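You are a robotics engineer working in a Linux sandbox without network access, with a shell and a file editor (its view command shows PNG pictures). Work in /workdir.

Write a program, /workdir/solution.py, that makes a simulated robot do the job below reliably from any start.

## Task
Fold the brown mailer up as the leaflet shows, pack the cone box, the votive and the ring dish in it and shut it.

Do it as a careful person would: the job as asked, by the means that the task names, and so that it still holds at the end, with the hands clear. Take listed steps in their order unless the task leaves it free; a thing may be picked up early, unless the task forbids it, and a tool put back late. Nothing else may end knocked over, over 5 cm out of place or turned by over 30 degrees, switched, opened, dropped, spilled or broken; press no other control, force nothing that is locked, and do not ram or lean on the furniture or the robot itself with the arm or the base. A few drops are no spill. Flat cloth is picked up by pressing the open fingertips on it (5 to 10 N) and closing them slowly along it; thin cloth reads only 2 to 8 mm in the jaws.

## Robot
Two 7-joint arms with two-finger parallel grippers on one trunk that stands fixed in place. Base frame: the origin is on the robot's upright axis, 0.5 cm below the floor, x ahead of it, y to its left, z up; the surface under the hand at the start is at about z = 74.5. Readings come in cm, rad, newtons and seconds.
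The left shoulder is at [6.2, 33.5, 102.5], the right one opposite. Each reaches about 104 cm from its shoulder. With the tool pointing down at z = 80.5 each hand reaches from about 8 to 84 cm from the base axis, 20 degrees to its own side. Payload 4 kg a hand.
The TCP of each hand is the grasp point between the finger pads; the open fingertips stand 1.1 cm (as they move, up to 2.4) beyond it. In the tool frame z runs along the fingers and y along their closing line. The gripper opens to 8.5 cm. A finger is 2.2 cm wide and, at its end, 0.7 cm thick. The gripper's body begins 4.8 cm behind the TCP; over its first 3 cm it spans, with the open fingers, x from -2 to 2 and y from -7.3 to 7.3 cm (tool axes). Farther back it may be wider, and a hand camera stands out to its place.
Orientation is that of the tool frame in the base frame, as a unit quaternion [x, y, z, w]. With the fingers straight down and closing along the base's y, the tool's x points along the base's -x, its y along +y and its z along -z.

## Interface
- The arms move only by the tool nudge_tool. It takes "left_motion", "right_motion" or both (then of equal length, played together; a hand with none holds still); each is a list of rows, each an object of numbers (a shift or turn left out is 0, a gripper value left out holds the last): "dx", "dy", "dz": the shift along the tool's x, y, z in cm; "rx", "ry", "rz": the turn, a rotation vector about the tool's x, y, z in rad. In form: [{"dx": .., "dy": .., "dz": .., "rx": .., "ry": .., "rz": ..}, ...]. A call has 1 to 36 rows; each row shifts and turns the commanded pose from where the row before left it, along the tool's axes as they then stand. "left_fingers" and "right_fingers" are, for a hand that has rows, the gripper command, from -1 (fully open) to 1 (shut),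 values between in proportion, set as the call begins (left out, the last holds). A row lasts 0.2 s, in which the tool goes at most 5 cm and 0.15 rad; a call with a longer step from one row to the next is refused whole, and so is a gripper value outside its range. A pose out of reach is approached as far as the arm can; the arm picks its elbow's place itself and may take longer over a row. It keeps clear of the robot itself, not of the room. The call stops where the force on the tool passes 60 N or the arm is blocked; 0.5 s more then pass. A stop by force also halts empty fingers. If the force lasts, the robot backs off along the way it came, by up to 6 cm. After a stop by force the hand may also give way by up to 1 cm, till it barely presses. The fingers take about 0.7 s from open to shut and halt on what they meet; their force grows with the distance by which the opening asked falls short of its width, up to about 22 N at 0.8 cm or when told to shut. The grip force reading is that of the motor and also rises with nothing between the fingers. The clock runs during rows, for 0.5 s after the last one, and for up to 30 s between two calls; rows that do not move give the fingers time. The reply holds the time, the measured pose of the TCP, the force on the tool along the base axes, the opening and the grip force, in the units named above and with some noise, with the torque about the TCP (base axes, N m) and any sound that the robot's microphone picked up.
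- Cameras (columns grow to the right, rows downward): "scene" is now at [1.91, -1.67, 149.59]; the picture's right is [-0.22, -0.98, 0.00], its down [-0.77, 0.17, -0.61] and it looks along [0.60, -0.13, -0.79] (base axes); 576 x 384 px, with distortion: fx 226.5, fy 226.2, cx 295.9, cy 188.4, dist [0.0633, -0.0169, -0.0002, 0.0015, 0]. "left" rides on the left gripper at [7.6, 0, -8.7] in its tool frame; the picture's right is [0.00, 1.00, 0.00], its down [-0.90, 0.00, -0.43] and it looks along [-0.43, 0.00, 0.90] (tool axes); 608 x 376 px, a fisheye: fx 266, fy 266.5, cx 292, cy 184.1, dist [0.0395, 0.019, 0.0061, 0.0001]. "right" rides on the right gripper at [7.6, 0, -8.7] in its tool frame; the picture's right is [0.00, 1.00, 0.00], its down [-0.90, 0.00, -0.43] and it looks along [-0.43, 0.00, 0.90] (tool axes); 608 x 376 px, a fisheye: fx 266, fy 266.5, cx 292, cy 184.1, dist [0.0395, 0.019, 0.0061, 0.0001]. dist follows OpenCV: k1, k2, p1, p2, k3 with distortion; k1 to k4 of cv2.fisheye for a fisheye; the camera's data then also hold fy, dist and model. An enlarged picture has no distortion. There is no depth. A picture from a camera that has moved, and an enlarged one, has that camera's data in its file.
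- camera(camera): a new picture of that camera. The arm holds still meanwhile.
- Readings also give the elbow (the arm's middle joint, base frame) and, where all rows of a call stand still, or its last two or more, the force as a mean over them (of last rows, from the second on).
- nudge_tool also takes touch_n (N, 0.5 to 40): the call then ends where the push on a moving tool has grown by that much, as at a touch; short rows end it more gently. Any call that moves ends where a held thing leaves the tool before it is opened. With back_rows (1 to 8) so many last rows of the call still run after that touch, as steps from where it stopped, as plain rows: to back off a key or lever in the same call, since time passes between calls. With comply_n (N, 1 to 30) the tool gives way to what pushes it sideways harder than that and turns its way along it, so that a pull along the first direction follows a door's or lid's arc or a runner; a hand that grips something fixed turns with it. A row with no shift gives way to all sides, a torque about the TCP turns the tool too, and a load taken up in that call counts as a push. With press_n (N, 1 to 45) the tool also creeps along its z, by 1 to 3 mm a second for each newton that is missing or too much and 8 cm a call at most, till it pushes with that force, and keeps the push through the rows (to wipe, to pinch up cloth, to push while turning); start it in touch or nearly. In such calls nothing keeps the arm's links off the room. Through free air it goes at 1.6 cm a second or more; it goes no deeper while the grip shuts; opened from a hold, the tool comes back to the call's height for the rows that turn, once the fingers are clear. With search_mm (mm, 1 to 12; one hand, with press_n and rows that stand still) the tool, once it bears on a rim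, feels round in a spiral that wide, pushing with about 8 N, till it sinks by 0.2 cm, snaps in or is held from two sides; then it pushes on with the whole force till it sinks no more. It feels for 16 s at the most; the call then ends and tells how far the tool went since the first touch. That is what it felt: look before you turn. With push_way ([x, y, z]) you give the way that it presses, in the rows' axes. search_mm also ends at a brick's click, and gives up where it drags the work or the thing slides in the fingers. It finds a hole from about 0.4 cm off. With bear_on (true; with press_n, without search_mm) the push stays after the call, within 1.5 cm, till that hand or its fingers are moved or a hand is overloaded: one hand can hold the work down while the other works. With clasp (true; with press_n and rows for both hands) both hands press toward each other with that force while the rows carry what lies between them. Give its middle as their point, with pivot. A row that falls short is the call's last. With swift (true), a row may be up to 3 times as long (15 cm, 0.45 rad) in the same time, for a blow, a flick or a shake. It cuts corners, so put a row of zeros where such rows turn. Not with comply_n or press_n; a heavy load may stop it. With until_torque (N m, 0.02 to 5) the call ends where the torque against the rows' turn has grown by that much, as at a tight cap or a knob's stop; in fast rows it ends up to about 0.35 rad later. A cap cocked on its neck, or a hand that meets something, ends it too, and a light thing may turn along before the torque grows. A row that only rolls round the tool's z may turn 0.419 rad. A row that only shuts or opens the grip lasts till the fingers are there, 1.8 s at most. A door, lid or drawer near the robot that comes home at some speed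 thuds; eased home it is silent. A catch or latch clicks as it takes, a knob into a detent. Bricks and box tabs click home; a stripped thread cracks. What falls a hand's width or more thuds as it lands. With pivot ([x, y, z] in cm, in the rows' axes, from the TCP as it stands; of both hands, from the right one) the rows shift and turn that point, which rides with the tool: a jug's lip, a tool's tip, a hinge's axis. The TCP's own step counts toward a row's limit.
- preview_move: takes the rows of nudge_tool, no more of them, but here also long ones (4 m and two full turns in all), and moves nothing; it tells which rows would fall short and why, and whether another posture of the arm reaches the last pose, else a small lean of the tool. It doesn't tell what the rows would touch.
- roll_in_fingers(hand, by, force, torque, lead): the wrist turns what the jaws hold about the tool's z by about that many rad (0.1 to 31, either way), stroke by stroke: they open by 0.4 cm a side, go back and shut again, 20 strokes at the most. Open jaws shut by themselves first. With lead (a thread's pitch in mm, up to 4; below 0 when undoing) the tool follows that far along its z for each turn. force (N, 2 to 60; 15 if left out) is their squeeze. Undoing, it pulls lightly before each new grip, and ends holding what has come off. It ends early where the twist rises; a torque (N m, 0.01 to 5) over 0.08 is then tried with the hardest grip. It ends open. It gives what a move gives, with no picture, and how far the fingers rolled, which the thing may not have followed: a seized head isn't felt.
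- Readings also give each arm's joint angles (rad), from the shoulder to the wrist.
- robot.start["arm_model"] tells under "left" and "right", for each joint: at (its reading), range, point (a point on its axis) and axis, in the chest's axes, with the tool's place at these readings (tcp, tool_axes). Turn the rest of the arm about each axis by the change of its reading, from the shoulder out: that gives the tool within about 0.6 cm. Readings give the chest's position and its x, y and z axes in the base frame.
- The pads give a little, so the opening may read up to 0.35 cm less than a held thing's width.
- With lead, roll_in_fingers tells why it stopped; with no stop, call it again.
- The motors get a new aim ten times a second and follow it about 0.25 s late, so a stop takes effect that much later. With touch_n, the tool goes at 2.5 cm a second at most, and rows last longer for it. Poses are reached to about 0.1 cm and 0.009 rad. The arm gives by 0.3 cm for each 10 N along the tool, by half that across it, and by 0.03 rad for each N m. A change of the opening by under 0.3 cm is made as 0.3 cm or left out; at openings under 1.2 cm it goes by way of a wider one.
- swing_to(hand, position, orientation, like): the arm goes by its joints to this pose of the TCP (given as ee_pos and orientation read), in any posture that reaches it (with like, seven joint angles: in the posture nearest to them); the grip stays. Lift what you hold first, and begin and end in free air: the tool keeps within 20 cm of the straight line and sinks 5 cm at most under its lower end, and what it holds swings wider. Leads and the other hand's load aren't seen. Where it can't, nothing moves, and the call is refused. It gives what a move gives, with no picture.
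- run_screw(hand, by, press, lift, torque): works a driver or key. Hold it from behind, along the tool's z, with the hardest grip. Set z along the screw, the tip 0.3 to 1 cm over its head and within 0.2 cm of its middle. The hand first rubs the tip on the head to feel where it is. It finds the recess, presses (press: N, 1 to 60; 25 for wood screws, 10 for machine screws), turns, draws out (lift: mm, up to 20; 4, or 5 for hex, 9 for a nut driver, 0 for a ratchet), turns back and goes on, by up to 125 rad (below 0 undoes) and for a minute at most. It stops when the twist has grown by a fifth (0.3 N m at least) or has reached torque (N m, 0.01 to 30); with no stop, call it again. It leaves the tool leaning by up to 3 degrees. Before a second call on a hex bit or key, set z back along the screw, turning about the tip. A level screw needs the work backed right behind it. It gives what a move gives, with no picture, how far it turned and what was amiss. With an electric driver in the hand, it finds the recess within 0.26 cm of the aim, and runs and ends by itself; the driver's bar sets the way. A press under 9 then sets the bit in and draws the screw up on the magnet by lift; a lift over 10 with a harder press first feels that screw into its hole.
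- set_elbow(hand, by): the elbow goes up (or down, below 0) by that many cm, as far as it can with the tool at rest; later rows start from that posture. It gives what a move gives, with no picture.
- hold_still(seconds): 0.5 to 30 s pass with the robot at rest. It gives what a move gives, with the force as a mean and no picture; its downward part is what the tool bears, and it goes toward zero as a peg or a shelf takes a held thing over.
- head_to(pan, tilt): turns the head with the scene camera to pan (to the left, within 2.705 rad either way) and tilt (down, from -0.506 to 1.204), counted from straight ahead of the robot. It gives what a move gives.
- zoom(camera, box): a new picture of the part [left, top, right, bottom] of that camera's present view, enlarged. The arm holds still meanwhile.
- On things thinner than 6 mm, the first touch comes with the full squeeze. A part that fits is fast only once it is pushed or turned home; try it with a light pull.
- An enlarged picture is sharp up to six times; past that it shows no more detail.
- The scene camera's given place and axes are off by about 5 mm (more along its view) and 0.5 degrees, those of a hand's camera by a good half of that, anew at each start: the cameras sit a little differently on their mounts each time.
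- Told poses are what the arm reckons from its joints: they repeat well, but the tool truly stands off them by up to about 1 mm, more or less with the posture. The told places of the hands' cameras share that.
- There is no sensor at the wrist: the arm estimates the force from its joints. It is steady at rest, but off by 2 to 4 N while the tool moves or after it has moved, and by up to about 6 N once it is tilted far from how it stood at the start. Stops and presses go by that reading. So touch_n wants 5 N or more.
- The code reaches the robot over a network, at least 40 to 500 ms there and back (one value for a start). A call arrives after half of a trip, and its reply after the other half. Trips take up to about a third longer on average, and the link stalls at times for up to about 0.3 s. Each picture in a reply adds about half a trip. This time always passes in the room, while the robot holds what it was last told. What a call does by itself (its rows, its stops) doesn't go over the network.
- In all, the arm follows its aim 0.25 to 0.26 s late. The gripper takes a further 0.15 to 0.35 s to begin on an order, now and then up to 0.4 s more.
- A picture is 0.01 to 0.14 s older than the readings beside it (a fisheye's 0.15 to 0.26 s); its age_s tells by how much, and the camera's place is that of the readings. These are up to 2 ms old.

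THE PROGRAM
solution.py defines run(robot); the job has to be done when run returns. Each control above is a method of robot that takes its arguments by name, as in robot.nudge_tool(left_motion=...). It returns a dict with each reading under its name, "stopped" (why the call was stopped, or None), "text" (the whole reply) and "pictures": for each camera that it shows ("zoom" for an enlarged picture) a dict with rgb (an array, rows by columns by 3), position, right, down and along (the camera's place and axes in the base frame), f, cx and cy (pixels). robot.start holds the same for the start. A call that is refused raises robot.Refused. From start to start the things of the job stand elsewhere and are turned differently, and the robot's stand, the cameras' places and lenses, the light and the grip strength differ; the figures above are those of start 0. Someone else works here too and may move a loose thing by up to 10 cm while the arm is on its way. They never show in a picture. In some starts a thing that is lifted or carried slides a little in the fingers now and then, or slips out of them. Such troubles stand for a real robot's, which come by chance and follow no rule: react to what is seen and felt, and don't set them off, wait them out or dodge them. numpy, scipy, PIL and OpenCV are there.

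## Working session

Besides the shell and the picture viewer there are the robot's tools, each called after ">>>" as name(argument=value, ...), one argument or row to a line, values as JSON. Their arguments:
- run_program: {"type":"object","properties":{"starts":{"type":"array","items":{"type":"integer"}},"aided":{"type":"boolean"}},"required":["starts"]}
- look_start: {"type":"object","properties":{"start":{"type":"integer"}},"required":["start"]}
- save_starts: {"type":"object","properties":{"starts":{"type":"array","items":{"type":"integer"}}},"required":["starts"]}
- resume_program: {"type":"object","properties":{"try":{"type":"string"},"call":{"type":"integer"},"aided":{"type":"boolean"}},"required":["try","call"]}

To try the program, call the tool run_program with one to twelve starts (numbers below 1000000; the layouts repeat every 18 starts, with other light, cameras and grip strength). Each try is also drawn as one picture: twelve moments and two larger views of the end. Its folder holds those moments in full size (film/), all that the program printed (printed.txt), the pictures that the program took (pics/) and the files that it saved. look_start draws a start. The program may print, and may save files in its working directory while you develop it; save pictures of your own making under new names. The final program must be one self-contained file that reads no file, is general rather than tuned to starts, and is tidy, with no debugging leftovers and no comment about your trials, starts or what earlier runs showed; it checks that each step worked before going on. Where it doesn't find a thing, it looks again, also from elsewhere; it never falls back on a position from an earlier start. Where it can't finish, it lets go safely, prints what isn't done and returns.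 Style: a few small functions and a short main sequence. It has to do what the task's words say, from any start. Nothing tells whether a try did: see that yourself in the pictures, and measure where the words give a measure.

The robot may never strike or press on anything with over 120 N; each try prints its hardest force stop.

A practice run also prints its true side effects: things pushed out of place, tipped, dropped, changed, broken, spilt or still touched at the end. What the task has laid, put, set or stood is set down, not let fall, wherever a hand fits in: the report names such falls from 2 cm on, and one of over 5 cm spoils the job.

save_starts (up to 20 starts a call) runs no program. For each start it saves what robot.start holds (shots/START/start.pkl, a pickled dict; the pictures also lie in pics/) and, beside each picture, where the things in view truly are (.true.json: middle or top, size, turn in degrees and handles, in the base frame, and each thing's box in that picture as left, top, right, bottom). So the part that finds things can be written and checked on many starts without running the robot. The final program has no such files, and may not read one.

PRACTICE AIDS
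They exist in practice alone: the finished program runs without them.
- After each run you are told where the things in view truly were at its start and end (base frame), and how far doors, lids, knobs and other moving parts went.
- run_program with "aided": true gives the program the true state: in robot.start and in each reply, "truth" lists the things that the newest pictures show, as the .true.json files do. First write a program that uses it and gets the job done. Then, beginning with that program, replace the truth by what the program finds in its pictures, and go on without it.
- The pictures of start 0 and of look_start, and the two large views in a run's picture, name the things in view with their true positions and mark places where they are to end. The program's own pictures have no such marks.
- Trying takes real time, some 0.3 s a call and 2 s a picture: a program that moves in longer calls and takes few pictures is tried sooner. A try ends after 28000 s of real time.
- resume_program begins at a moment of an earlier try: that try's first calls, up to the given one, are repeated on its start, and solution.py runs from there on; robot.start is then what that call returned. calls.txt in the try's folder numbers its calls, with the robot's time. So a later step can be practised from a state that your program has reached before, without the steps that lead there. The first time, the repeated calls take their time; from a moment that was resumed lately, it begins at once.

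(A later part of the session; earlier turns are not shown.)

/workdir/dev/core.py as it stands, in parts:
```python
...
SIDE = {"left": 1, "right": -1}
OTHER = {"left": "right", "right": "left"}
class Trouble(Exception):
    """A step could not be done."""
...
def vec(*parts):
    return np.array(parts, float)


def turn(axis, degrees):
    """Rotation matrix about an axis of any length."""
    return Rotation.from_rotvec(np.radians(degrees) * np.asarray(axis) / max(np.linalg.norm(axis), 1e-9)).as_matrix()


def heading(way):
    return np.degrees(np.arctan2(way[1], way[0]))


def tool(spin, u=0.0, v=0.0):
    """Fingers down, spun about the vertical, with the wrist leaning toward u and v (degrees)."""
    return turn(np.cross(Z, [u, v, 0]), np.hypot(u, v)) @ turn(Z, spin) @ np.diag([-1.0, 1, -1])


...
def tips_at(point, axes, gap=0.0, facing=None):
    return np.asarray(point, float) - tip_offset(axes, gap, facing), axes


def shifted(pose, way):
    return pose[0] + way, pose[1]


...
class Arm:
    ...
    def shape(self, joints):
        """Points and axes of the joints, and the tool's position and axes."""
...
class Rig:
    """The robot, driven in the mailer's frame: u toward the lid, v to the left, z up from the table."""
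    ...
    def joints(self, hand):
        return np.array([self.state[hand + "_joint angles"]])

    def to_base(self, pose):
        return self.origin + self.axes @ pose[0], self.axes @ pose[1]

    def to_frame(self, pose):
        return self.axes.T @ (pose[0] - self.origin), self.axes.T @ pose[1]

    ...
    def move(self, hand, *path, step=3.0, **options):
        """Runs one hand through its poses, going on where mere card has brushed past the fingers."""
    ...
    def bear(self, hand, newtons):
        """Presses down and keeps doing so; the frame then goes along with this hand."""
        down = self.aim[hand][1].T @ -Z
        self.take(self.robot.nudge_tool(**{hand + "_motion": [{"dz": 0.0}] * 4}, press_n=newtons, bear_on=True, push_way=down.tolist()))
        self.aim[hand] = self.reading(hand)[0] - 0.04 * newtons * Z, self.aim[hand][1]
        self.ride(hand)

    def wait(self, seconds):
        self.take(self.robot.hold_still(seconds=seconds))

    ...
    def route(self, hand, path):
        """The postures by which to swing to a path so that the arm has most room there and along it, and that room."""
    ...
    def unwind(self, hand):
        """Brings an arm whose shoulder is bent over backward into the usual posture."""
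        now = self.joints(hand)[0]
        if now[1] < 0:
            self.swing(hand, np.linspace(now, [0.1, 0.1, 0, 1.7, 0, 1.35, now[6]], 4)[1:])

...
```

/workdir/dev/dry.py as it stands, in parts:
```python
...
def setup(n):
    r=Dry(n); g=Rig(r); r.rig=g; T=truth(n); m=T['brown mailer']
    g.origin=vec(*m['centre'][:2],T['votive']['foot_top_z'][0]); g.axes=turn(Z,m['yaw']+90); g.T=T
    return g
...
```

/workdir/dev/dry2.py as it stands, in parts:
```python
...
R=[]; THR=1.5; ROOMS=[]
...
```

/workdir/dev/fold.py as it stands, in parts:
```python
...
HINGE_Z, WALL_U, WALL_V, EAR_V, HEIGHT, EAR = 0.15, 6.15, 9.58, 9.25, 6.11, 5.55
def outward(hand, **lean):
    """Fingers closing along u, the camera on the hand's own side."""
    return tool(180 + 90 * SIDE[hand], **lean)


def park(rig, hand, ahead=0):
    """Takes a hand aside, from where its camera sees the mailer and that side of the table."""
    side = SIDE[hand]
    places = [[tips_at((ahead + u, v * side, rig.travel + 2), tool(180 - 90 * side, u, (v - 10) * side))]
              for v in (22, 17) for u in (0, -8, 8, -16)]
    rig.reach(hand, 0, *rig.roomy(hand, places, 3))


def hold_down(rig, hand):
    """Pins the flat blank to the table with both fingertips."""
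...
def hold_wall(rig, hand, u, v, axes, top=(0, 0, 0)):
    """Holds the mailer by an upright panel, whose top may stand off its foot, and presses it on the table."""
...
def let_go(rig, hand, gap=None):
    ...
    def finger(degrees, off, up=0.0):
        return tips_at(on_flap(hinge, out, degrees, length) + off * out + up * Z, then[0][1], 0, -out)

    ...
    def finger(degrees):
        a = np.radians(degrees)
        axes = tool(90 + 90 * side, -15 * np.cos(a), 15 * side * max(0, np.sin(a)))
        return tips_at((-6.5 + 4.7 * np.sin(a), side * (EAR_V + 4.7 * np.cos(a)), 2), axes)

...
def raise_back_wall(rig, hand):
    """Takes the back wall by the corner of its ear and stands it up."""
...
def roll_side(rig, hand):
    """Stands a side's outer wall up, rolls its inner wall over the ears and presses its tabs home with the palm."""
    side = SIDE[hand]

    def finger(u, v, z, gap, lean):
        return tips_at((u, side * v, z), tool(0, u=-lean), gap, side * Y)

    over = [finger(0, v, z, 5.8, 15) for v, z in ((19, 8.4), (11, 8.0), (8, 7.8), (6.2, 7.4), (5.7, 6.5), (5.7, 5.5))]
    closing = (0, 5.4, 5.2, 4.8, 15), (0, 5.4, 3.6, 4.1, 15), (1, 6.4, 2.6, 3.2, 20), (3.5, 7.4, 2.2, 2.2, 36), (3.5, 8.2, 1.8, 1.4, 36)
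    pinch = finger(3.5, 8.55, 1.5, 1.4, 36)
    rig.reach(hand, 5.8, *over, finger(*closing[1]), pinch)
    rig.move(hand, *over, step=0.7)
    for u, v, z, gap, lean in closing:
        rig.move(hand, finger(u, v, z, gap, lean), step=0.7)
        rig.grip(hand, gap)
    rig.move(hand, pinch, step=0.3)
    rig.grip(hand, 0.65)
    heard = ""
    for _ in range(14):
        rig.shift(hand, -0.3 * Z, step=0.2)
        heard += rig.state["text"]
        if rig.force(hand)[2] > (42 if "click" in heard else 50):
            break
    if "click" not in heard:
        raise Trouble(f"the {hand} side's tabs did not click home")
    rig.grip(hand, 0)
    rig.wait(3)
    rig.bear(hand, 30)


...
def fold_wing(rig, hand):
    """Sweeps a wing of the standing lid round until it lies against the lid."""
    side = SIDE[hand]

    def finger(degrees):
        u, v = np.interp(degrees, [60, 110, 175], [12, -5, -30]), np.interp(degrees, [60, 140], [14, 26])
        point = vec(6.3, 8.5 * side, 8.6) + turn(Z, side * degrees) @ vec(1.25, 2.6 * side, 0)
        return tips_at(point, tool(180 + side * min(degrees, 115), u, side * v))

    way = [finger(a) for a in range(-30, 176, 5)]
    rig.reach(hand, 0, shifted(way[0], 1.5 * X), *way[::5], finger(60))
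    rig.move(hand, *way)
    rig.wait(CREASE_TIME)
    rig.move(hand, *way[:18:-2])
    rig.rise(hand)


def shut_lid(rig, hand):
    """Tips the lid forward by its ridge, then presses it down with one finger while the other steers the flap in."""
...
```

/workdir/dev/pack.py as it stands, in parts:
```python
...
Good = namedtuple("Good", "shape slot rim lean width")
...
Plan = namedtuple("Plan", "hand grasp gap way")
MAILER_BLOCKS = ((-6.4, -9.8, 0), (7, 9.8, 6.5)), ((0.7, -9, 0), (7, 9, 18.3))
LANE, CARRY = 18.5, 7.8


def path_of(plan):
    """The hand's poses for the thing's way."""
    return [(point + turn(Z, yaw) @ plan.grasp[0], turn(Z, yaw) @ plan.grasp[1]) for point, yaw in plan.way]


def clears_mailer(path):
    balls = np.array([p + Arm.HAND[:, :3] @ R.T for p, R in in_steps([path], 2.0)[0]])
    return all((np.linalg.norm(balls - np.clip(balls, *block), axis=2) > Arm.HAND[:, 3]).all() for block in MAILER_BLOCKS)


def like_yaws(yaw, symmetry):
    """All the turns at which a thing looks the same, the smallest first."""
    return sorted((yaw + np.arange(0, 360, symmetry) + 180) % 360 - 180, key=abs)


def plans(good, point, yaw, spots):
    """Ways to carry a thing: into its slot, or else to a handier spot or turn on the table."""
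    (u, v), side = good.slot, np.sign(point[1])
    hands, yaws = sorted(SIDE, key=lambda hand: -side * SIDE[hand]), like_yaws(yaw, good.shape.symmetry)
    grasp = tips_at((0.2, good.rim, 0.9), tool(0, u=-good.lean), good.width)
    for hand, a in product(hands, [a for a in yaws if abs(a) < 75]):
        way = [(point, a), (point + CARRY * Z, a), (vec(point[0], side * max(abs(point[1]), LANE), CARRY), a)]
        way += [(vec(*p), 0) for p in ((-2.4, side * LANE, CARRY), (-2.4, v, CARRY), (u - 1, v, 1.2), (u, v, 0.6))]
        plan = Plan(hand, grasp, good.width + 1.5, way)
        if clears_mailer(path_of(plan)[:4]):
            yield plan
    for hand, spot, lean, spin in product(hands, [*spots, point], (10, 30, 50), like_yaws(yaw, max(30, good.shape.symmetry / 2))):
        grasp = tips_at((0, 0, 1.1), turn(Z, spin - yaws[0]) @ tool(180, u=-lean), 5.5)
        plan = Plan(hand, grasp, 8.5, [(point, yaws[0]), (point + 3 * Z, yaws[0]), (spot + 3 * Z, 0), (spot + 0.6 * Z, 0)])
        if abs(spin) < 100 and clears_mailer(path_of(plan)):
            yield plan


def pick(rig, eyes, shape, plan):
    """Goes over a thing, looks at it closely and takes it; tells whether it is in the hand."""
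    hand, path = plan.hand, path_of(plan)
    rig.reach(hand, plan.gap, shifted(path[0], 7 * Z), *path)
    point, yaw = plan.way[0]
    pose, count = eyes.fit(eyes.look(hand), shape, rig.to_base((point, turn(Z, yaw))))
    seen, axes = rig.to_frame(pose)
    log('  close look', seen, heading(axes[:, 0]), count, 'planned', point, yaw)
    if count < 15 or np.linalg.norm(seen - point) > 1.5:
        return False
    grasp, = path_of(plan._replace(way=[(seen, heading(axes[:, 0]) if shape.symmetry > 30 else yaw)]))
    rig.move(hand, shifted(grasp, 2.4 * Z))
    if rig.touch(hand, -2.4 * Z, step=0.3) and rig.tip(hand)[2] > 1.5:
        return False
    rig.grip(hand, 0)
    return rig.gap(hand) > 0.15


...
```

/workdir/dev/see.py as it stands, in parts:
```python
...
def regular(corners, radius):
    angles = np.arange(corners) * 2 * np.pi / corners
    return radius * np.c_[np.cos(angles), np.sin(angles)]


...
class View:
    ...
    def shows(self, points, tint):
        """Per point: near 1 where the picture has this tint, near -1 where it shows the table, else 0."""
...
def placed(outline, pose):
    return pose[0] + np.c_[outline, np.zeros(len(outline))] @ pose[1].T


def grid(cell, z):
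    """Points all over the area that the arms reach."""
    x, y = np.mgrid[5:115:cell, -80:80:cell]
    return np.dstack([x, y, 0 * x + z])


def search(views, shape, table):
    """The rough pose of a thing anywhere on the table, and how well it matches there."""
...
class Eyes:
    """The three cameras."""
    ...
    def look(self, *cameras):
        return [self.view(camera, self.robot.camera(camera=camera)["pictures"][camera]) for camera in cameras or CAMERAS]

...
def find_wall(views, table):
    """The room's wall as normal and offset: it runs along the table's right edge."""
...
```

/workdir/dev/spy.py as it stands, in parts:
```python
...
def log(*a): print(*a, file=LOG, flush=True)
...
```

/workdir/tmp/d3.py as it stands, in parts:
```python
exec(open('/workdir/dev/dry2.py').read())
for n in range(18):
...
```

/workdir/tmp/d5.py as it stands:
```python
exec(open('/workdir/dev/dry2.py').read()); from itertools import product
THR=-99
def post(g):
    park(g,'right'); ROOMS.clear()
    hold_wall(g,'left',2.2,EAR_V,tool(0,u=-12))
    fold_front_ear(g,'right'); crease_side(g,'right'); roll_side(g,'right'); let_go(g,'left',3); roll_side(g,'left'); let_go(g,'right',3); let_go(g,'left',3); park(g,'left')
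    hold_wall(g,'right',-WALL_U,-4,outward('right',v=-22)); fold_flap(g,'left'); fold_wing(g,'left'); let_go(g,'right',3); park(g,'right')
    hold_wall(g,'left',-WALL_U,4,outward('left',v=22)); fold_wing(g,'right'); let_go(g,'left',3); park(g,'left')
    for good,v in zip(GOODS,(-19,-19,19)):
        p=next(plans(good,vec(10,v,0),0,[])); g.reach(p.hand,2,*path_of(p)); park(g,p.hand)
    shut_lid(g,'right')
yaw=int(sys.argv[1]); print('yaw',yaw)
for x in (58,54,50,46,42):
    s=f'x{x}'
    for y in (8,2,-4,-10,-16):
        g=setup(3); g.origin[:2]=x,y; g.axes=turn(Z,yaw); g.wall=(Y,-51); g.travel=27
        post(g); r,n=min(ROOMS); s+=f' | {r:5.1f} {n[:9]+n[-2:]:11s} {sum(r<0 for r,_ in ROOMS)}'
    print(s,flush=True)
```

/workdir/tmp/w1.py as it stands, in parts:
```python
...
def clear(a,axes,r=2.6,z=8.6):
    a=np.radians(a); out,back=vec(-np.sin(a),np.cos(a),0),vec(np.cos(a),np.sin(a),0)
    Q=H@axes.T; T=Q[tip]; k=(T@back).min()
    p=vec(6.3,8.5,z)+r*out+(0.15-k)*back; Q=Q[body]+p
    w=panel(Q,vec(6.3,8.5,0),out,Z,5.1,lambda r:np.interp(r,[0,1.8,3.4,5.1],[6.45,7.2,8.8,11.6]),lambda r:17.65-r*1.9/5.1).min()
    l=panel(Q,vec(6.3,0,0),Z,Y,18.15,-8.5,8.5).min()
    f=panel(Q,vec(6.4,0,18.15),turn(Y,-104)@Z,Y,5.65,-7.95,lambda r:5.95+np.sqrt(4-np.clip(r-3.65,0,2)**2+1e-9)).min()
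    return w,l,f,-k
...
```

```bash
cd /workdir && cat > tmp/d6.py <<'E'
exec(open('/workdir/tmp/d5.py').read().split('yaw=int')[0]); THR=2
_r=Rig.reach
def reach(self,hand,gap,*path,_r=_r):
    _r(self,hand,gap,*path); 
    if V: print('  ',traceback.extract_stack()[-2].name,hand[0],'%.1f'%ROOMS[-1][0],self.joints(hand)[0],self.arms[hand].shape(self.joints(hand))[0][0,3].round())
V=len(sys.argv)==2
if V: Rig.reach=reach
for a in sys.argv[1:]:
    x,y,yaw=eval(a); g=setup(3); g.origin[:2]=x,y; g.axes=turn(Z,yaw); g.wall=(Y,-51); g.travel=27; R.clear(); post(g); print(a,*R)
E
python3 tmp/d6.py 46,-10,0
```

```text
   park r 4.0 [-0.31  0.24 -0.21  1.55 -0.16  1.38  1.71] [ 15. -37. 143.]
   hold_wall l 14.6 [ 0.69  0.7  -0.12  1.67  0.37  0.66  2.09] [ 27.  16. 135.]
   fold_front_ear r 1.6 [ 0.4   0.46 -0.03  2.39  0.38  0.18  2.35] [ 23. -26. 140.]
   fold_front_ear r 3.0 [ 0.4   0.45 -0.15  2.16  0.13  0.53 -0.66] [ 23. -26. 140.]
   pry r 4.5 [-0.13  0.63 -0.13  2.04  0.17  0.49  1.44] [ 30. -37. 137.]
   roll_side r -0.7 [-0.14  0.38 -0.21  2.22  0.3   0.31  2.81] [ 21. -36. 142.]
   roll_side l -5.6 [ 0.52  0.47 -0.08  2.02  0.42  0.47  2.19] [ 23.  24. 140.]
   park l 4.3 [ 0.19  0.29 -0.2   1.49 -0.14  1.29  1.23] [ 18.  31. 143.]
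   hold_wall r 8.6 [-0.03  0.54 -0.29  2.17 -0.57  0.43 -1.26] [ 27. -34. 139.]
   fold_flap l 9.4 [ 0.12  0.45 -0.22  1.45 -0.45  1.13 -1.71] [ 24.  31. 140.]
   fold_flap l 10.0 [ 0.4   0.59 -0.2   1.37 -0.31  0.97 -1.98] [ 28.  24. 137.]
   fold_wing l 7.1 [ 0.25  0.96 -0.38  1.06 -0.01  1.24  0.04] [ 39.  25. 127.]
   park r 7.0 [-0.29  0.28 -0.19  1.68 -0.17  1.21  1.75] [ 17. -37. 143.]
   hold_wall l 14.8 [ 0.47  0.65 -0.27  1.89 -0.35  0.4  -1.93] [ 29.  22. 136.]
   fold_wing r 4.8 [ 0.02  0.82 -0.13  1.31 -0.18  1.21  0.49] [ 37. -33. 131.]
   park l 13.8 [ 0.19  0.33 -0.19  1.62 -0.15  1.13  1.26] [ 19.  31. 142.]
   post r -0.7 [-0.41  0.89 -0.75  2.23  2.23  0.7   1.  ] [ 35. -47. 129.]
   park r 4.5 [-0.29  0.28 -0.19  1.68 -0.17  1.21  1.75] [ 17. -37. 143.]
   post r 6.0 [ 0.1   0.67 -0.08  1.98  0.44  0.22  2.57] [ 32. -31. 135.]
   park r 7.0 [-0.29  0.28 -0.19  1.68 -0.17  1.21  1.75] [ 17. -37. 143.]
   post l 11.1 [ 0.54  0.77 -0.05  1.72  0.47  0.44  2.16] [ 31.  18. 133.]
   park l 16.4 [ 0.19  0.33 -0.19  1.62 -0.15  1.13  1.26] [ 19.  31. 142.]
   shut_lid r 9.1 [ 0.25  0.52 -0.19  1.43 -0.03  1.13 -1.98] [ 26. -28. 139.]
46,-10,0 reach.r 1.6 (play, 1.6); reach.r -0.7 (Splay, -0.7); reach.l -5.6 (other, (-5.6, 7, 3.0)); reach.r -0.7 (play, -0.7);
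```

```bash
cd /workdir && python3 - <<'E'
p='/workdir/dev/fold.py'; s=open(p).read()
s=s.replace("[12, -5, -30]","[9, -5, -30]")
s=s.replace("""    rig.reach(hand, 0, shifted(way[0], 1.5 * X), *way[::5], finger(60))
""","""    rig.reach(hand, 0, tips_at((10, 11 * side, 19), tool(180 - 30 * side, -5, 14 * side)), *way[::5], way[19])
""")
open(p,'w').write(s)
p='/workdir/dev/pack.py'; s=open(p).read()
s=s.replace("[(point + turn(Z, yaw) @ plan.grasp[0], turn(Z, yaw) @ plan.grasp[1]) for point, yaw in plan.way]","[(p + R @ plan.grasp[0], R @ plan.grasp[1]) for p, R in plan.way]")
a=s.index("    for hand, a in product"); b=s.index("def pick(")
s=s[:a]+'''    tilted = turn(Y, good.lean - 17)
    entry = [(vec(-2.2, side * LANE, CARRY), tilted), (vec(-2.2, v, CARRY), tilted), (vec(u - 1, v, 1.2), LEVEL), (vec(u, v, 0.6), LEVEL)]
    for hand, R in product(hands, [turn(Z, a) for a in yaws if abs(a) < 75]):
        way = [(p, R) for p in (point, point + CARRY * Z, vec(point[0], side * max(abs(point[1]), LANE), CARRY))]
        plan = Plan(hand, grasp, good.width + 1.5, way + entry)
        if clears_mailer(path_of(plan)[:4]):
            yield plan
    for hand, spot, lean, spin in product(hands, [*spots, point], (10, 30, 50), like_yaws(yaw, max(30, good.shape.symmetry / 2))):
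        R, grasp = turn(Z, yaws[0]), tips_at((0, 0, 1.1), turn(Z, spin - yaws[0]) @ tool(180, u=-lean), 5.5)
        plan = Plan(hand, grasp, 8.5, [(point, R), (point + 3 * Z, R), (spot + 3 * Z, LEVEL), (spot + 0.6 * Z, LEVEL)])
        if abs(spin) < 100 and clears_mailer(path_of(plan)):
            yield plan


'''+s[b:]
s=s.replace("LANE, CARRY = 18.5, 7.8","LANE, CARRY, LEVEL = 18.5, 8.0, np.eye(3)")
a=s.index("    point, yaw = plan.way[0]"); b=s.index("    rig.move(hand, shifted(grasp, 2.4")
s=s[:a]+'''    pose, count = eyes.fit(eyes.look(hand), shape, rig.to_base(plan.way[0]))
    point, R = rig.to_frame(pose)
    log('  close look', point, heading(R[:, 0]), count, 'planned', plan.way[0][0], heading(plan.way[0][1][:, 0]))
    if count < 15 or np.linalg.norm(point - plan.way[0][0]) > 1.5:
        return False
    grasp, = path_of(plan._replace(way=[(point, plan.way[0][1] if shape is VOTIVE else R)]))
'''+s[b:]
open(p,'w').write(s)
E
sed -i 's/for y in (8,2,-4,-10,-16)/for y in (4,-2,-7,-12,-17)/; s/for x in (58,54,50,46,42)/for x in (58,54,50,46)/' tmp/d5.py
export OMP_NUM_THREADS=1; time ((python3 tmp/d5.py 0 > tmp/o0; python3 tmp/d5.py -12 > tmp/o3) 2>&1 | tail -3 & (python3 tmp/d5.py 10 > tmp/o1;  python3 tmp/d5.py 22 > tmp/o2) 2>&1 | tail -3; wait); echo "y= 4 -2 -7 -12 -17"; cat tmp/o3 tmp/o0 tmp/o1 tmp/o2
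```

```text
y= 4 -2 -7 -12 -17
yaw -12
x58 |   2.2 front_ear.r 0 |   2.2 front_ear.r 0 | -43.1 wing.l.l    1 | -20.0 flap.l.l    2 | -38.7 wing.l.l    4
x54 |   2.2 front_ear.r 0 |   2.2 front_ear.r 0 |   2.2 front_ear.r 0 |   2.2 front_ear.r 0 | -20.0 wing.l.l    2
x50 |   2.2 front_ear.r 0 |   2.2 front_ear.r 0 |   2.2 front_ear.r 0 |   1.3 roll_side.l 0 |  -3.7 roll_side.l 1
x46 |   2.2 front_ear.r 0 |   2.2 front_ear.r 0 |   2.1 roll_side.r 0 | -20.0 wing.r.r    3 | -20.0 wing.r.r    5
yaw 0
x58 |   2.2 front_ear.r 0 |   2.2 front_ear.r 0 |   2.2 front_ear.r 0 |   2.2 front_ear.r 0 |  -3.8 wing.l.l    1
x54 |   2.2 front_ear.r 0 |   2.2 front_ear.r 0 |   2.2 front_ear.r 0 |   2.2 front_ear.r 0 |   2.1 front_ear.r 0
x50 |   2.2 front_ear.r 0 |   2.2 front_ear.r 0 |  -0.2 roll_side.l 1 |  -2.7 roll_side.l 1 |  -6.7 roll_side.l 2
x46 |   2.2 front_ear.r 0 |   2.2 front_ear.r 0 |  -2.2 roll_side.l 1 |  -3.8 roll_side.l 2 |  -8.3 roll_side.l 3
yaw 10
x58 |   2.2 front_ear.r 0 |   2.2 roll_side.r 0 |   2.2 front_ear.r 0 |   2.2 roll_side.r 0 |   2.2 roll_side.r 0
x54 |   2.2 front_ear.r 0 |   2.2 front_ear.r 0 |   2.2 front_ear.r 0 |   2.1 front_ear.r 0 |   2.1 roll_side.r 0
x50 |   2.2 front_ear.r 0 |   2.2 front_ear.r 0 |   1.7 post.r.r    0 |   2.2 front_ear.r 0 |   2.0 front_ear.r 0
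x46 |   2.2 front_ear.r 0 |  -1.9 roll_side.l 1 |  -4.7 roll_side.l 1 |  -0.1 post.r.r    1 |  -1.0 roll_side.r 2
yaw 22
x58 | -31.7 shut_lid..r 3 | -42.1 wing.r.r    1 |  -8.6 wing.r.r    1 |   2.1 front_ear.r 0 |   2.2 front_ear.r 0
x54 |   2.2 front_ear.r 0 |   2.2 front_ear.r 0 |   2.2 front_ear.r 0 |   2.2 front_ear.r 0 |   2.2 front_ear.r 0
x50 |   2.2 front_ear.r 0 |   1.6 flap.l.l    0 |   1.1 flap.l.l    0 |   1.4 flap.l.l    0 |   2.2 front_ear.r 0
x46 |   0.3 flap.l.l    0 |  -1.5 flap.l.l    1 |  -2.1 flap.l.l    1 |  -1.8 flap.l.l    1 |  -0.6 flap.l.l    2
real	3m29.683s
user	6m42.083s
sys	0m4.039s
```

```bash
cd /workdir
cat > dev/main.py <<'E'


# ---------------------------------------------------------------- the job

WORK_SPOT, WORK_PLAY = vec(54, -4, 5), vec(2, 6, 7)
WORK_ROOM = np.array([(0, 4, 10), (0, -4, 10), (7, 7, 8), (7, -7, 8), (3, 12, 5), (-3, 12, 5), (-1, -21, 8)])


def find(rig, eyes, shape, views):
    """The pose of a thing in the base frame; where the views lack it, the hands go and look from elsewhere."""
    for ahead in (0, 14, -12, None):
        pose, score = search(views, shape, rig.origin[2])
        log('  search', shape.name, pose[0], '%.2f' % score)
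        if score > 0.4:
            return eyes.fit(views, shape, pose, height=3 * (shape is BLANK))[0]
        if ahead is None:
            raise Trouble(f"the {shape.name} was not found")
        for hand in SIDE:
            park(rig, hand, ahead)
        views = eyes.look()


def survey(rig, eyes):
    """Finds the wall and the blank, and sets the cameras right by the blank's outline."""
    rig.travel, rig.wall = 20, find_wall(eyes.first, rig.origin[2])
    for hand in SIDE:
        rig.unwind(hand)
    rig.origin, rig.axes = find(rig, eyes, BLANK, eyes.first)
    views = []
    for hand in SIDE:
        park(rig, hand)
    for hand in SIDE:
        rig.reach(hand, 0, tips_at((2, 4 * SIDE[hand], 16), outward(hand, v=15 * SIDE[hand])))
        views += eyes.look(hand)
        park(rig, hand)
    views += eyes.look()
    rig.origin, rig.axes = eyes.fit(views, BLANK, find(rig, eyes, BLANK, views), height=1, mounts=1)[0]
    rig.travel, rig.wall = 11, find_wall(eyes.first + views, rig.origin[2])
    return eyes.first + views


def work_spot(rig, views):
    """The pose nearest to where both arms work best that leaves room round the box."""
    points = grid(0.5, rig.origin[2])
    cells = lambda places: np.moveaxis((places - points[0, 0])[..., :2] / 0.5, -1, 0)
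    blank = cells(placed(1.06 * BLANK.outline, (rig.origin, rig.axes)))
    free = cv2.fillPoly(np.uint8(bare(views, points)), [np.int32(blank[::-1].T.round())], 1)
    clearance = 0.5 * ndimage.distance_transform_edt(ndimage.median_filter(free, 5))

    def cost(spot):
        around = ndimage.map_coordinates(clearance, cells(placed(WORK_ROOM[:, :2], (spot * (1, 1, 0), turn(Z, spot[2])))), order=1)
        return np.sum(((spot - WORK_SPOT) / WORK_PLAY) ** 2) + 3 * np.sum(np.minimum(0, around - WORK_ROOM[:, 2]) ** 2)

    x, y, yaw = min(np.mgrid[40:66, -30:30, -20:40:5].reshape(3, -1).T, key=cost)
    return vec(x, y, rig.origin[2]), turn(Z, yaw)


def slide(rig, hand, pose):
    """Draws the held mailer over the table to a pose in the base frame."""
    rig.bear(hand, 15)
    (position, axes), (shift, R) = rig.to_frame(rig.aim[hand]), rig.to_frame(pose)
    rig.move(hand, (shift * (1, 1, 0) + R @ position, R @ axes), step=0.5)
    rig.bear(hand, 30)


def fold(rig, eyes, step, hand, spot, camera=None):
    """Does a fold until no card shows at a spot where the panel was before."""
    for _ in range(3):
        step(rig, hand)
        points = vec(1, SIDE[hand], 1) * spot + np.outer(np.linspace(-0.6, 0.6, 5), Y)
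        card = eyes.look(camera or hand)[0].shows(points, CARD).mean()
        log('  check %s %.2f' % (step.__name__, card))
        if card < 0.6:
            return
    raise Trouble(f"{step.__name__} did not work on the {hand}")


def fold_flat(rig, eyes):
    """The folds that are made on the flat blank."""
    hold_down(rig, "right")
    fold(rig, eyes, fold_front_wall, "left", (-11, 3, 0))
    fold(rig, eyes, fold_front_ear, "left", (-6.9, 13, 2.5))
    fold(rig, eyes, fold_back_ear, "left", (9, 13, 0))
    fold(rig, eyes, crease_side, "left", (0, 21, 0))
    park(rig, "left")
    let_go(rig, "right")
    park(rig, "right")
    hold_down(rig, "left")
    fold(rig, eyes, fold_back_ear, "right", (9, 13, 0))
    let_go(rig, "left")


def fold_sides(rig, eyes, spot):
    hold_wall(rig, "left", -WALL_U, 3, outward("left", v=15), -X)
    raise_back_wall(rig, "right")
    let_go(rig, "left", 3.5)
    hold_wall(rig, "left", 2.2, EAR_V, tool(0, u=-12))
    let_go(rig, "right", 3)
    park(rig, "right")
    slide(rig, "left", spot)
    fold(rig, eyes, fold_front_ear, "right", (-6.9, 13, 2.5))
    fold(rig, eyes, crease_side, "right", (0, 21, 0))
    for hand in ("right", "left"):
        roll_side(rig, hand)
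        let_go(rig, OTHER[hand], 3)
    let_go(rig, "left", 3)


def measure(rig, eyes):
    """Parks both hands and takes the box's pose anew."""
    for hand in SIDE:
        park(rig, hand)
    views = eyes.look()
    pose, count = eyes.fit(views, BOX, (rig.origin, rig.axes))
    log('  box', rig.to_frame(pose)[0], heading(rig.to_frame(pose)[1][:, 0]), count)
    if count > 40:
        rig.origin, rig.axes = pose
    return views


def fold_lid(rig, eyes):
    for hand in SIDE:
        holder = OTHER[hand]
        measure(rig, eyes)
        hold_wall(rig, holder, -WALL_U, 4 * SIDE[holder], outward(holder, v=22 * SIDE[holder]))
        if hand == "left":
            fold(rig, eyes, fold_flap, hand, (6.45, 0, 21), "scene")
        fold(rig, eyes, fold_wing, hand, (6.3, 12.3, 13), "scene")
        let_go(rig, holder, 3)


def pack(rig, eyes, good):
    """Brings a thing into the box, looking anew before and after each go."""
    for _ in range(7):
        views = measure(rig, eyes)
        point, R = rig.to_frame(find(rig, eyes, good.shape, views))
        if abs(point[0]) < WALL_U and abs(point[1]) < EAR_V:
            return
        spots = [vec(u, np.sign(point[1]) * LANE, 0) for u in (8, 0, 16)]
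        spots = [spot for spot in spots if bare(views, placed(regular(12, 4), rig.to_base((spot, LEVEL)))).all()]
        for plan in plans(good, point, heading(R[:, 0]), spots):
            if rig.route(plan.hand, path_of(plan))[1] > 0.5:
                if pick(rig, eyes, good.shape, plan):
                    put(rig, plan)
                let_go(rig, plan.hand, plan.gap)
                break
    raise Trouble(f"the {good.shape.name} is not in the box")


def job(rig, eyes):
    spot = work_spot(rig, survey(rig, eyes))
    log('spot', spot[0], heading(spot[1][:, 0]))
    fold_flat(rig, eyes)
    fold_sides(rig, eyes, spot)
    fold_lid(rig, eyes)
    for good in GOODS:
        pack(rig, eyes, good)
    shut_lid(rig, "right")
E
cat > tmp/d7.py <<'E'
exec(open('/workdir/dev/dry2.py').read()); THR=1
def find(g,e,shape,views):
    if shape is BLANK: return g.true
    t=g.T[shape.name]; return vec(*t['centre'][:2],g.origin[2]),turn(Z,t['yaw']+90*(shape is CONE_BOX))
Eyes.look=lambda s,*c: s.first
Eyes.fit=lambda s,v,sh,pose,**k:(pose,99)
def fold(rig,eyes,step,hand,*a): step(rig,hand)
_put,_pick=put,pick
def pick(g,e,shape,plan): g.cur=shape; return _pick(g,e,shape,plan) or True
def put(g,plan):
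    _put(g,plan); p,Rr=g.to_base(plan.way[-1]); g.T[g.cur.name]=dict(centre=p,yaw=heading(Rr[:,0])-90*(g.cur is CONE_BOX))
    if len(plan.way)==4: R.append(f'[stage {g.cur.name[:4]} {plan.hand[0]} {plan.way[0][0][:2].round()} y{heading(plan.way[0][1][:,0]):.0f}>{plan.way[-1][0][:2].round()} lean{np.degrees(np.arccos(-plan.grasp[1][2,2])):.0f}]')
_bare=bare
for n in map(int,sys.argv[1:]):
    g=setup(n); g.true=g.origin.copy(),g.axes.copy(); R.clear(); t=time.time()
    def bare(views,P):
        L=(P-g.true[0])@g.true[1]
        return _bare(views,P) if P.ndim>2 else _bare(views,P)|np.array([cv2.pointPolygonTest(np.float32(1.08*BLANK.outline),(float(a),float(b)),False)>0 for a,b,_ in L])
    try: job(g,Eyes(g.robot))
    except Trouble as x: R.append('FAIL '+str(x))
    print(n,g.true[0][:2].round(),'>',g.origin[:2].round(),round(heading(g.axes[:,0])),*R,'worst %.1f t%.0f'%(g.robot.worst,time.time()-t),flush=True)
E
export OMP_NUM_THREADS=1; python3 tmp/d7.py 0 1 2 3 4 5 6 7 8 > tmp/o0 2>&1 & python3 tmp/d7.py 9 10 11 12 13 14 15 16 17 > tmp/o1 2>&1; wait; cat tmp/o0 tmp/o1
```

```text
0 [53. -8.] > [53. -8.] 5 worst 1.0 t16
1 [47. -8.] > [47. -8.] 0 roll_side.l -3.7 (other, (-3.7, 7, 3.0)); [stage cone r [ 15. -39.] y3>[ 16. -18.] lean10] [stage voti r [15. -1.] y-2>[ 16. -18.] lean10] worst -3.7 t19
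2 [54. -7.] > [54. -7.] 5 [stage cone r [ -2. -39.] y32>[ -2. -39.] lean10] worst 0.9 t17
3 [54. -4.] > [54. -4.] 5 worst 1.0 t15
4 [53. -9.] > [53. -9.] 5 [stage cone r [ -5. -39.] y42>[ -5. -39.] lean10] [stage voti l [18.  5.] y-4>[ 8. 18.] lean30] worst 0.6 t16
5 [54. -4.] > [54. -4.] 5 worst 1.0 t15
6 [ 51. -13.] > [ 51. -13.] -15 [stage cone r [  7. -27.] y24>[  8. -18.] lean10] worst 1.0 t18
7 [54. -4.] > [54. -4.] 5 FAIL the cone box is not in the box worst 1.0 t36
8 [ 50. -12.] > [ 50. -12.] -20 front_wall.l 0.6 (bar, (0.6, 13.0)); roll_side.r -7.7 (mast, (-7.7, 3.0)); wing.r -20.0 (miss, 0.05); [stage cone r [ 12. -20.] y-84>[  8. -18.] lean10] worst -20.0 t16
9 [54. -7.] > [54. -7.] 5 [stage cone r [-15. -24.] y-34>[ 16. -18.] lean10] worst 1.0 t16
10 [57. 12.] > [57. 12.] 20 front_ear.r -3.0 (play, -3.0); wing.r -39.8 (miss, 0.08); FAIL the cone box is not in the box worst -20.0 t48
11 [54. -4.] > [54. -4.] 5 worst 1.0 t16
12 [54.  0.] > [54.  0.] 5 FAIL the cone box is not in the box worst 1.0 t38
13 [53. -4.] > [53. -4.] 5 pick.r 0.8 (Swall, (1, 7.0)); worst 1.0 t16
14 [54. -4.] > [54. -4.] 5 pick.r 0.8 (Swall, (0.8, 7.0)); [stage cone r [ -9. -40.] y38>[  8. -18.] lean10] worst 0.8 t16
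15 [54. -4.] > [54. -4.] 5 worst 0.3 t14
16 [ 53. -16.] > [ 53. -16.] 5 front_wall.l 0.4 (Sother, (0.4, 7, 1.0)); [stage cone r [-20. -32.] y-47>[  8. -18.] lean10] worst -1.0 t16
17 [54. -4.] > [54. -4.] 5 [stage cone r [-11. -37.] y25>[-11. -37.] lean10] pick.r 0.5 (play, 0.5); [stage voti l [18.  7.] y0>[16. 18.] lean10] worst -0.4 t16
```

```bash
cd /workdir && python3 - <<'E'
p='/workdir/dev/main.py'; s=open(p).read()
s=s.replace("WORK_SPOT, WORK_PLAY = vec(54, -4, 5), vec(2, 6, 7)\n","WORK_WRISTS = np.array([(-16, 8.5), (-13, 19), (14, 18), (10, 8)])\n")
a=s.index("    def cost(spot)"); b=s.index("def slide(")
s=s[:a]+'''    def cost(pose):
        around = ndimage.map_coordinates(clearance, cells(placed(WORK_ROOM[:, :2], pose)), order=1)
        spans = np.array([np.linalg.norm((placed(WORK_WRISTS * (1, side), pose) - rig.arms[hand].model["point"][1])[:, :2], axis=1)
                          for hand, side in SIDE.items()])
        crowding, strain = np.minimum(0, around - WORK_ROOM[:, 2]), spans - np.clip(spans, 38, 67)
        return 6 * np.sum(crowding ** 2) + np.sum(strain ** 2) + 0.3 * np.linalg.norm(pose[0] - rig.origin) + (heading(pose[1][:, 0]) / 8) ** 2

    spots = product(range(40, 66), range(-30, 30), [turn(Z, yaw) for yaw in range(-20, 30, 5)])
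    return min(((vec(x, y, rig.origin[2]), R) for x, y, R in spots), key=cost)


'''+s[b:]
s=s.replace('''    for hand in ("right", "left"):
        roll_side(rig, hand)
        let_go(rig, OTHER[hand], 3)
    let_go(rig, "left", 3)
''','''    roll_side(rig, "right")
    hold_wall(rig, "right", 1, -EAR_V, tool(0, u=-10))
    let_go(rig, "left", 3)
    roll_side(rig, "left")
    let_go(rig, "right", 3)
''')
open(p,'w').write(s)
p='/workdir/dev/fold.py'; s=open(p).read()
s=s.replace('''    rig.wait(3)
    rig.bear(hand, 30)
''','''    rig.wait(3)
    let_go(rig, hand, 3)
''')
open(p,'w').write(s)
E
cat > dev/d18 <<'E'
#!/bin/bash
cd /workdir; export OMP_NUM_THREADS=1; python3 tmp/d7.py 0 1 2 3 4 5 6 7 8 > tmp/o0 2>&1 & python3 tmp/d7.py 9 10 11 12 13 14 15 16 17 > tmp/o1 2>&1; wait; cat tmp/o0 tmp/o1 | sed 's/\. / /g; s/\.\]/]/g; s/\[ */[/g; s/  */ /g'
E
chmod +x dev/d18; dev/d18
```

```text
0 [55 -8] > [55 -8] 0 worst 1.0 t16
1 [49 -14] > [49 -14] 25 flap.l -0.5 (play, -0.5); [stage voti r [14 -1] y3>[14 -1] lean10] [stage voti r [14 -1] y0>[14 -1] lean10] [stage voti r [14 -1] y0>[14 -1] lean10] [stage voti r [14 -1] y0>[14 -1] lean10] [stage voti r [14 -1] y0>[14 -1] lean10] [stage voti r [14 -1] y0>[14 -1] lean10] [stage voti r [14 -1] y0>[14 -1] lean10] FAIL the votive is not in the box worst -20.0 t20
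2 [56 -8] > [56 -8] 5 [stage cone r [-4 -38] y32>[-4 -38] lean10] worst 1.0 t17
3 [54 -3] > [54 -3] 5 worst 1.0 t16
4 [55 -9] > [55 -9] 15 [stage cone r [-14 -37] y32>[-14 -37] lean10] [stage cone r [-14 -37] y0>[-14 -37] lean10] [stage cone r [-14 -37] y0>[-14 -37] lean10] [stage cone r [-14 -37] y0>[-14 -37] lean10] [stage cone r [-14 -37] y0>[-14 -37] lean10] [stage cone r [-14 -37] y0>[-14 -37] lean10] [stage cone r [-14 -37] y0>[-14 -37] lean10] FAIL the cone box is not in the box worst 1.0 t18
5 [56 -5] > [56 -5] 0 [stage voti l [18 9] y-5>[8 18] lean10] worst 1.0 t17
6 [46 -11] > [46 -11] 25 flap.l -3.5 (play, -3.5); [stage cone r [-8 -29] y-16>[-8 -29] lean10] [stage cone r [-8 -29] y0>[-8 -29] lean10] [stage cone r [-8 -29] y0>[-8 -29] lean10] [stage cone r [-8 -29] y0>[-8 -29] lean10] [stage cone r [-8 -29] y0>[-8 -29] lean10] [stage cone r [-8 -29] y0>[-8 -29] lean10] [stage cone r [-8 -29] y0>[-8 -29] lean10] FAIL the cone box is not in the box worst -3.9 t21
7 [56 -8] > [56 -8] 5 FAIL the cone box is not in the box worst 1.0 t39
8 [52 -21] > [52 -21] 15 front_wall.l 0.6 (bar, (0.6, 13.0)); crease_side.r -1.2 (Swall, (-1.2, 13.0)); roll_side.r -2.2 (Swall, (-0.3, 11.0)); FAIL the cone box is not in the box worst -1.3 t33
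9 [55 -8] > [55 -8] 5 [stage cone r [-16 -23] y-34>[16 -18] lean10] worst 1.0 t16
10 [58 20] > [58 20] -5 front_ear.r -3.6 (play, -3.6); [stage cone r [20 -12] y-24>[0 -18] lean30] [stage ring r [32 -3] y-23>[8 -18] lean50] shut_lid.r -20.0 (miss, 0.22); worst -20.0 t21
11 [54 -5] > [54 -5] 5 worst 1.0 t19
12 [56 2] > [56 2] 0 [stage cone l [26 -21] y44>[16 -18] lean50] worst 1.0 t22
13 [56 2] > [56 2] 0 pick.r 0.7 (mast, (0.7, 2.0)); worst 0.7 t15
14 [56 -8] > [56 -8] 5 pick.r 0.8 (Swall, (0.8, 7.0)); [stage cone r [-11 -36] y38>[8 -18] lean10] [stage voti l [19 6] y-6>[0 18] lean50] worst 0.8 t18
15 [55 -7] > [55 -7] 5 worst 0.3 t14
16 [54 -16] > [54 -16] 5 front_wall.l 0.4 (Sother, (0.4, 7, 1.0)); [stage cone r [-21 -32] y-47>[8 -18] lean10] worst 0.4 t17
17 [55 -6] > [55 -6] 5 [stage cone r [-11 -35] y25>[-11 -35] lean10] pick.r 0.7 (play, 0.7); worst 0.8 t19
```

```bash
cd /workdir
python3 - <<'E'
p='/workdir/dev/pack.py'; s=open(p).read()
a=s.index("Good = "); b=s.index("def path_of")
s=s[:a]+'''Good = namedtuple("Good", "shape slot grasp gap")
GOODS = (Good(RING_DISH, (2.6, -4.2), tips_at((0.2, 2.4, 0.95), tool(0, u=-20)), 2.2),
         Good(VOTIVE, (2.8, 4.2), tips_at((0.2, -2.25, 0.95), tool(0, u=-20)), 2.4),
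         Good(CONE_BOX, (-2.6, 0), tips_at((0.1, 0, 0.6), tool(180, u=-13), 7), 8.5))
Plan = namedtuple("Plan", "hand grasp gap way")
MAILER_BLOCKS = ((-6.4, -9.8, 0), (6.5, 9.8, 6.5)), ((5.5, -13.6, 8), (7, 13.6, 24))
LANE, CARRY, LEVEL = 22.0, 7.8, np.eye(3)


'''+s[b:]
a=s.index("def plans("); b=s.index("def pick(")
s=s[:a]+'''def plans(good, point, yaw, spots):
    """Ways to carry a thing: round the lid into its slot, or else to a handier spot on the table."""
    (u, v), lane = good.slot, np.copysign(max(abs(point[1]), LANE), point[1])
    hands, yaws = sorted(SIDE, key=lambda hand: -lane * SIDE[hand]), like_yaws(yaw, good.shape.symmetry)
    entry = [(vec(*p), LEVEL) for p in ((-2.6, np.copysign(LANE, lane), CARRY), (-2.6, v, CARRY), (min(u, 1), v, 1.2), (u, v, 0.6))]
    for hand, R in product(hands, [turn(Z, a) for a in yaws if abs(a) < 135]):
        plan = Plan(hand, good.grasp, good.gap, [(p, R) for p in (point, point + CARRY * Z, vec(point[0], lane, CARRY))] + entry)
        if clears_mailer(path_of(plan)[:4]):
            yield plan
    for hand, spot, lean, spin in product(hands, spots, (10, -15, 30, 50), like_yaws(yaw, max(30, good.shape.symmetry / 2))):
        R, grasp = turn(Z, yaws[0]), tips_at((0, 0, 1.1), turn(Z, spin - yaws[0]) @ tool(180, u=-lean), 5.5)
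        plan = Plan(hand, grasp, 8.5, [(point, R), (point + 3 * Z, R), (spot + 3 * Z, LEVEL), (spot + 0.6 * Z, LEVEL)])
        if abs(spin) < 100 and clears_mailer(path_of(plan)):
            yield plan


'''+s[b:]
open(p,'w').write(s)
p='/workdir/dev/main.py'; s=open(p).read()
s=s.replace("spots = [vec(u, np.sign(point[1]) * LANE, 0) for u in (8, 0, 16)]","spots = [vec(u, v * np.sign(point[1]), 0) for v in (LANE, -LANE) for u in (4, 12, -4)]")
s=s.replace('''    fold_lid(rig, eyes)
    for good in GOODS:
        pack(rig, eyes, good)
    shut_lid''','''    for good in GOODS:
        pack(rig, eyes, good)
    fold_lid(rig, eyes)
    shut_lid''')
s=s.replace('''        measure(rig, eyes)
        hold_wall(rig, holder, -WALL_U, 4 * SIDE[holder], outward(holder, v=22 * SIDE[holder]))
''','''        hold_wall(rig, holder, -2.2, EAR_V * SIDE[holder], tool(0, u=-16))
''').replace('''        let_go(rig, holder, 3)
''','''        let_go(rig, holder, 3)
        measure(rig, eyes)
''')
s=s.replace("WORK_WRISTS = np.array([(-16, 8.5), (-13, 19), (14, 18), (10, 8)])\n","WORK_SPOT, WORK_PLAY = vec(53, -4, 5), vec(2, 5, 5)\n").replace("(-1, -21, 8)","(-1, -21, 5.5)")
a=s.index("    def cost(pose)"); b=s.index("def slide(")
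s=s[:a]+'''    def cost(spot):
        around = ndimage.map_coordinates(clearance, cells(placed(WORK_ROOM[:, :2], (spot * (1, 1, 0), turn(Z, spot[2])))), order=1)
        return np.sum(((spot - WORK_SPOT) / WORK_PLAY) ** 2) + 3 * np.sum(np.minimum(0, around - WORK_ROOM[:, 2]) ** 2)

    x, y, yaw = min(np.mgrid[40:66, -30:30, -20:40:5].reshape(3, -1).T, key=cost)
    return vec(x, y, rig.origin[2]), turn(Z, yaw)


'''+s[b:]
open(p,'w').write(s)
E
dev/d18
```

```text
0 [53 -8] > [53 -8] 5 worst -0.1 t17
1 [47 -9] > [47 -9] 5 roll_side.r 0.6 (mast, (0.6, 3.0)); pick.r 1.0 (play, 1.0); FAIL the votive is not in the box worst -1.7 t30
2 [53 -6] > [53 -6] 5 FAIL the cone box is not in the box worst -1.0 t17
3 [53 -4] > [53 -4] 5 worst 1.0 t15
4 [53 -9] > [53 -9] 5 FAIL the votive is not in the box worst 1.0 t24
5 [53 -4] > [53 -4] 5 worst 1.0 t15
6 [50 -13] > [50 -13] 5 worst -20.0 t17
7 [53 -4] > [53 -4] 5 [stage voti l [19 11] y7>[-4 22] lean30] FAIL the cone box is not in the box worst -1.6 t24
8 [49 -12] > [49 -12] 0 front_wall.l 0.6 (bar, (0.6, 13.0)); roll_side.r 0.8 (mast, (0.8, 3.0)); worst -1.7 t15
9 [53 -6] > [53 -6] 5 [stage voti l [15 13] y0>[12 22] lean10] worst 1.0 t18
10 [56 12] > [56 12] 15 FAIL the ring dish is not in the box worst 1.0 t71
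11 [53 -4] > [53 -4] 5 pick.r 1.0 (play, 1.0); worst -1.5 t15
12 [53 -2] > [53 -2] 5 FAIL the cone box is not in the box worst 1.0 t53
13 [53 -4] > [53 -4] 5 [stage ring r [17 -21] y22>[-4 -22] lean10] worst 1.0 t18
14 [53 -4] > [53 -4] 5 pick.r 1.0 (play, 1.0); FAIL the cone box is not in the box worst -1.5 t17
15 [53 -4] > [53 -4] 5 pick.r 0.8 (Swall, (0.8, 12.0)); worst -1.6 t15
16 [53 -16] > [53 -16] 5 front_wall.l 0.4 (Sother, (0.4, 7, 1.0)); worst 0.4 t14
17 [53 -4] > [53 -4] 5 pick.r 1.0 (mast, (1, 3.0)); FAIL the votive is not in the box worst -1.6 t24
```

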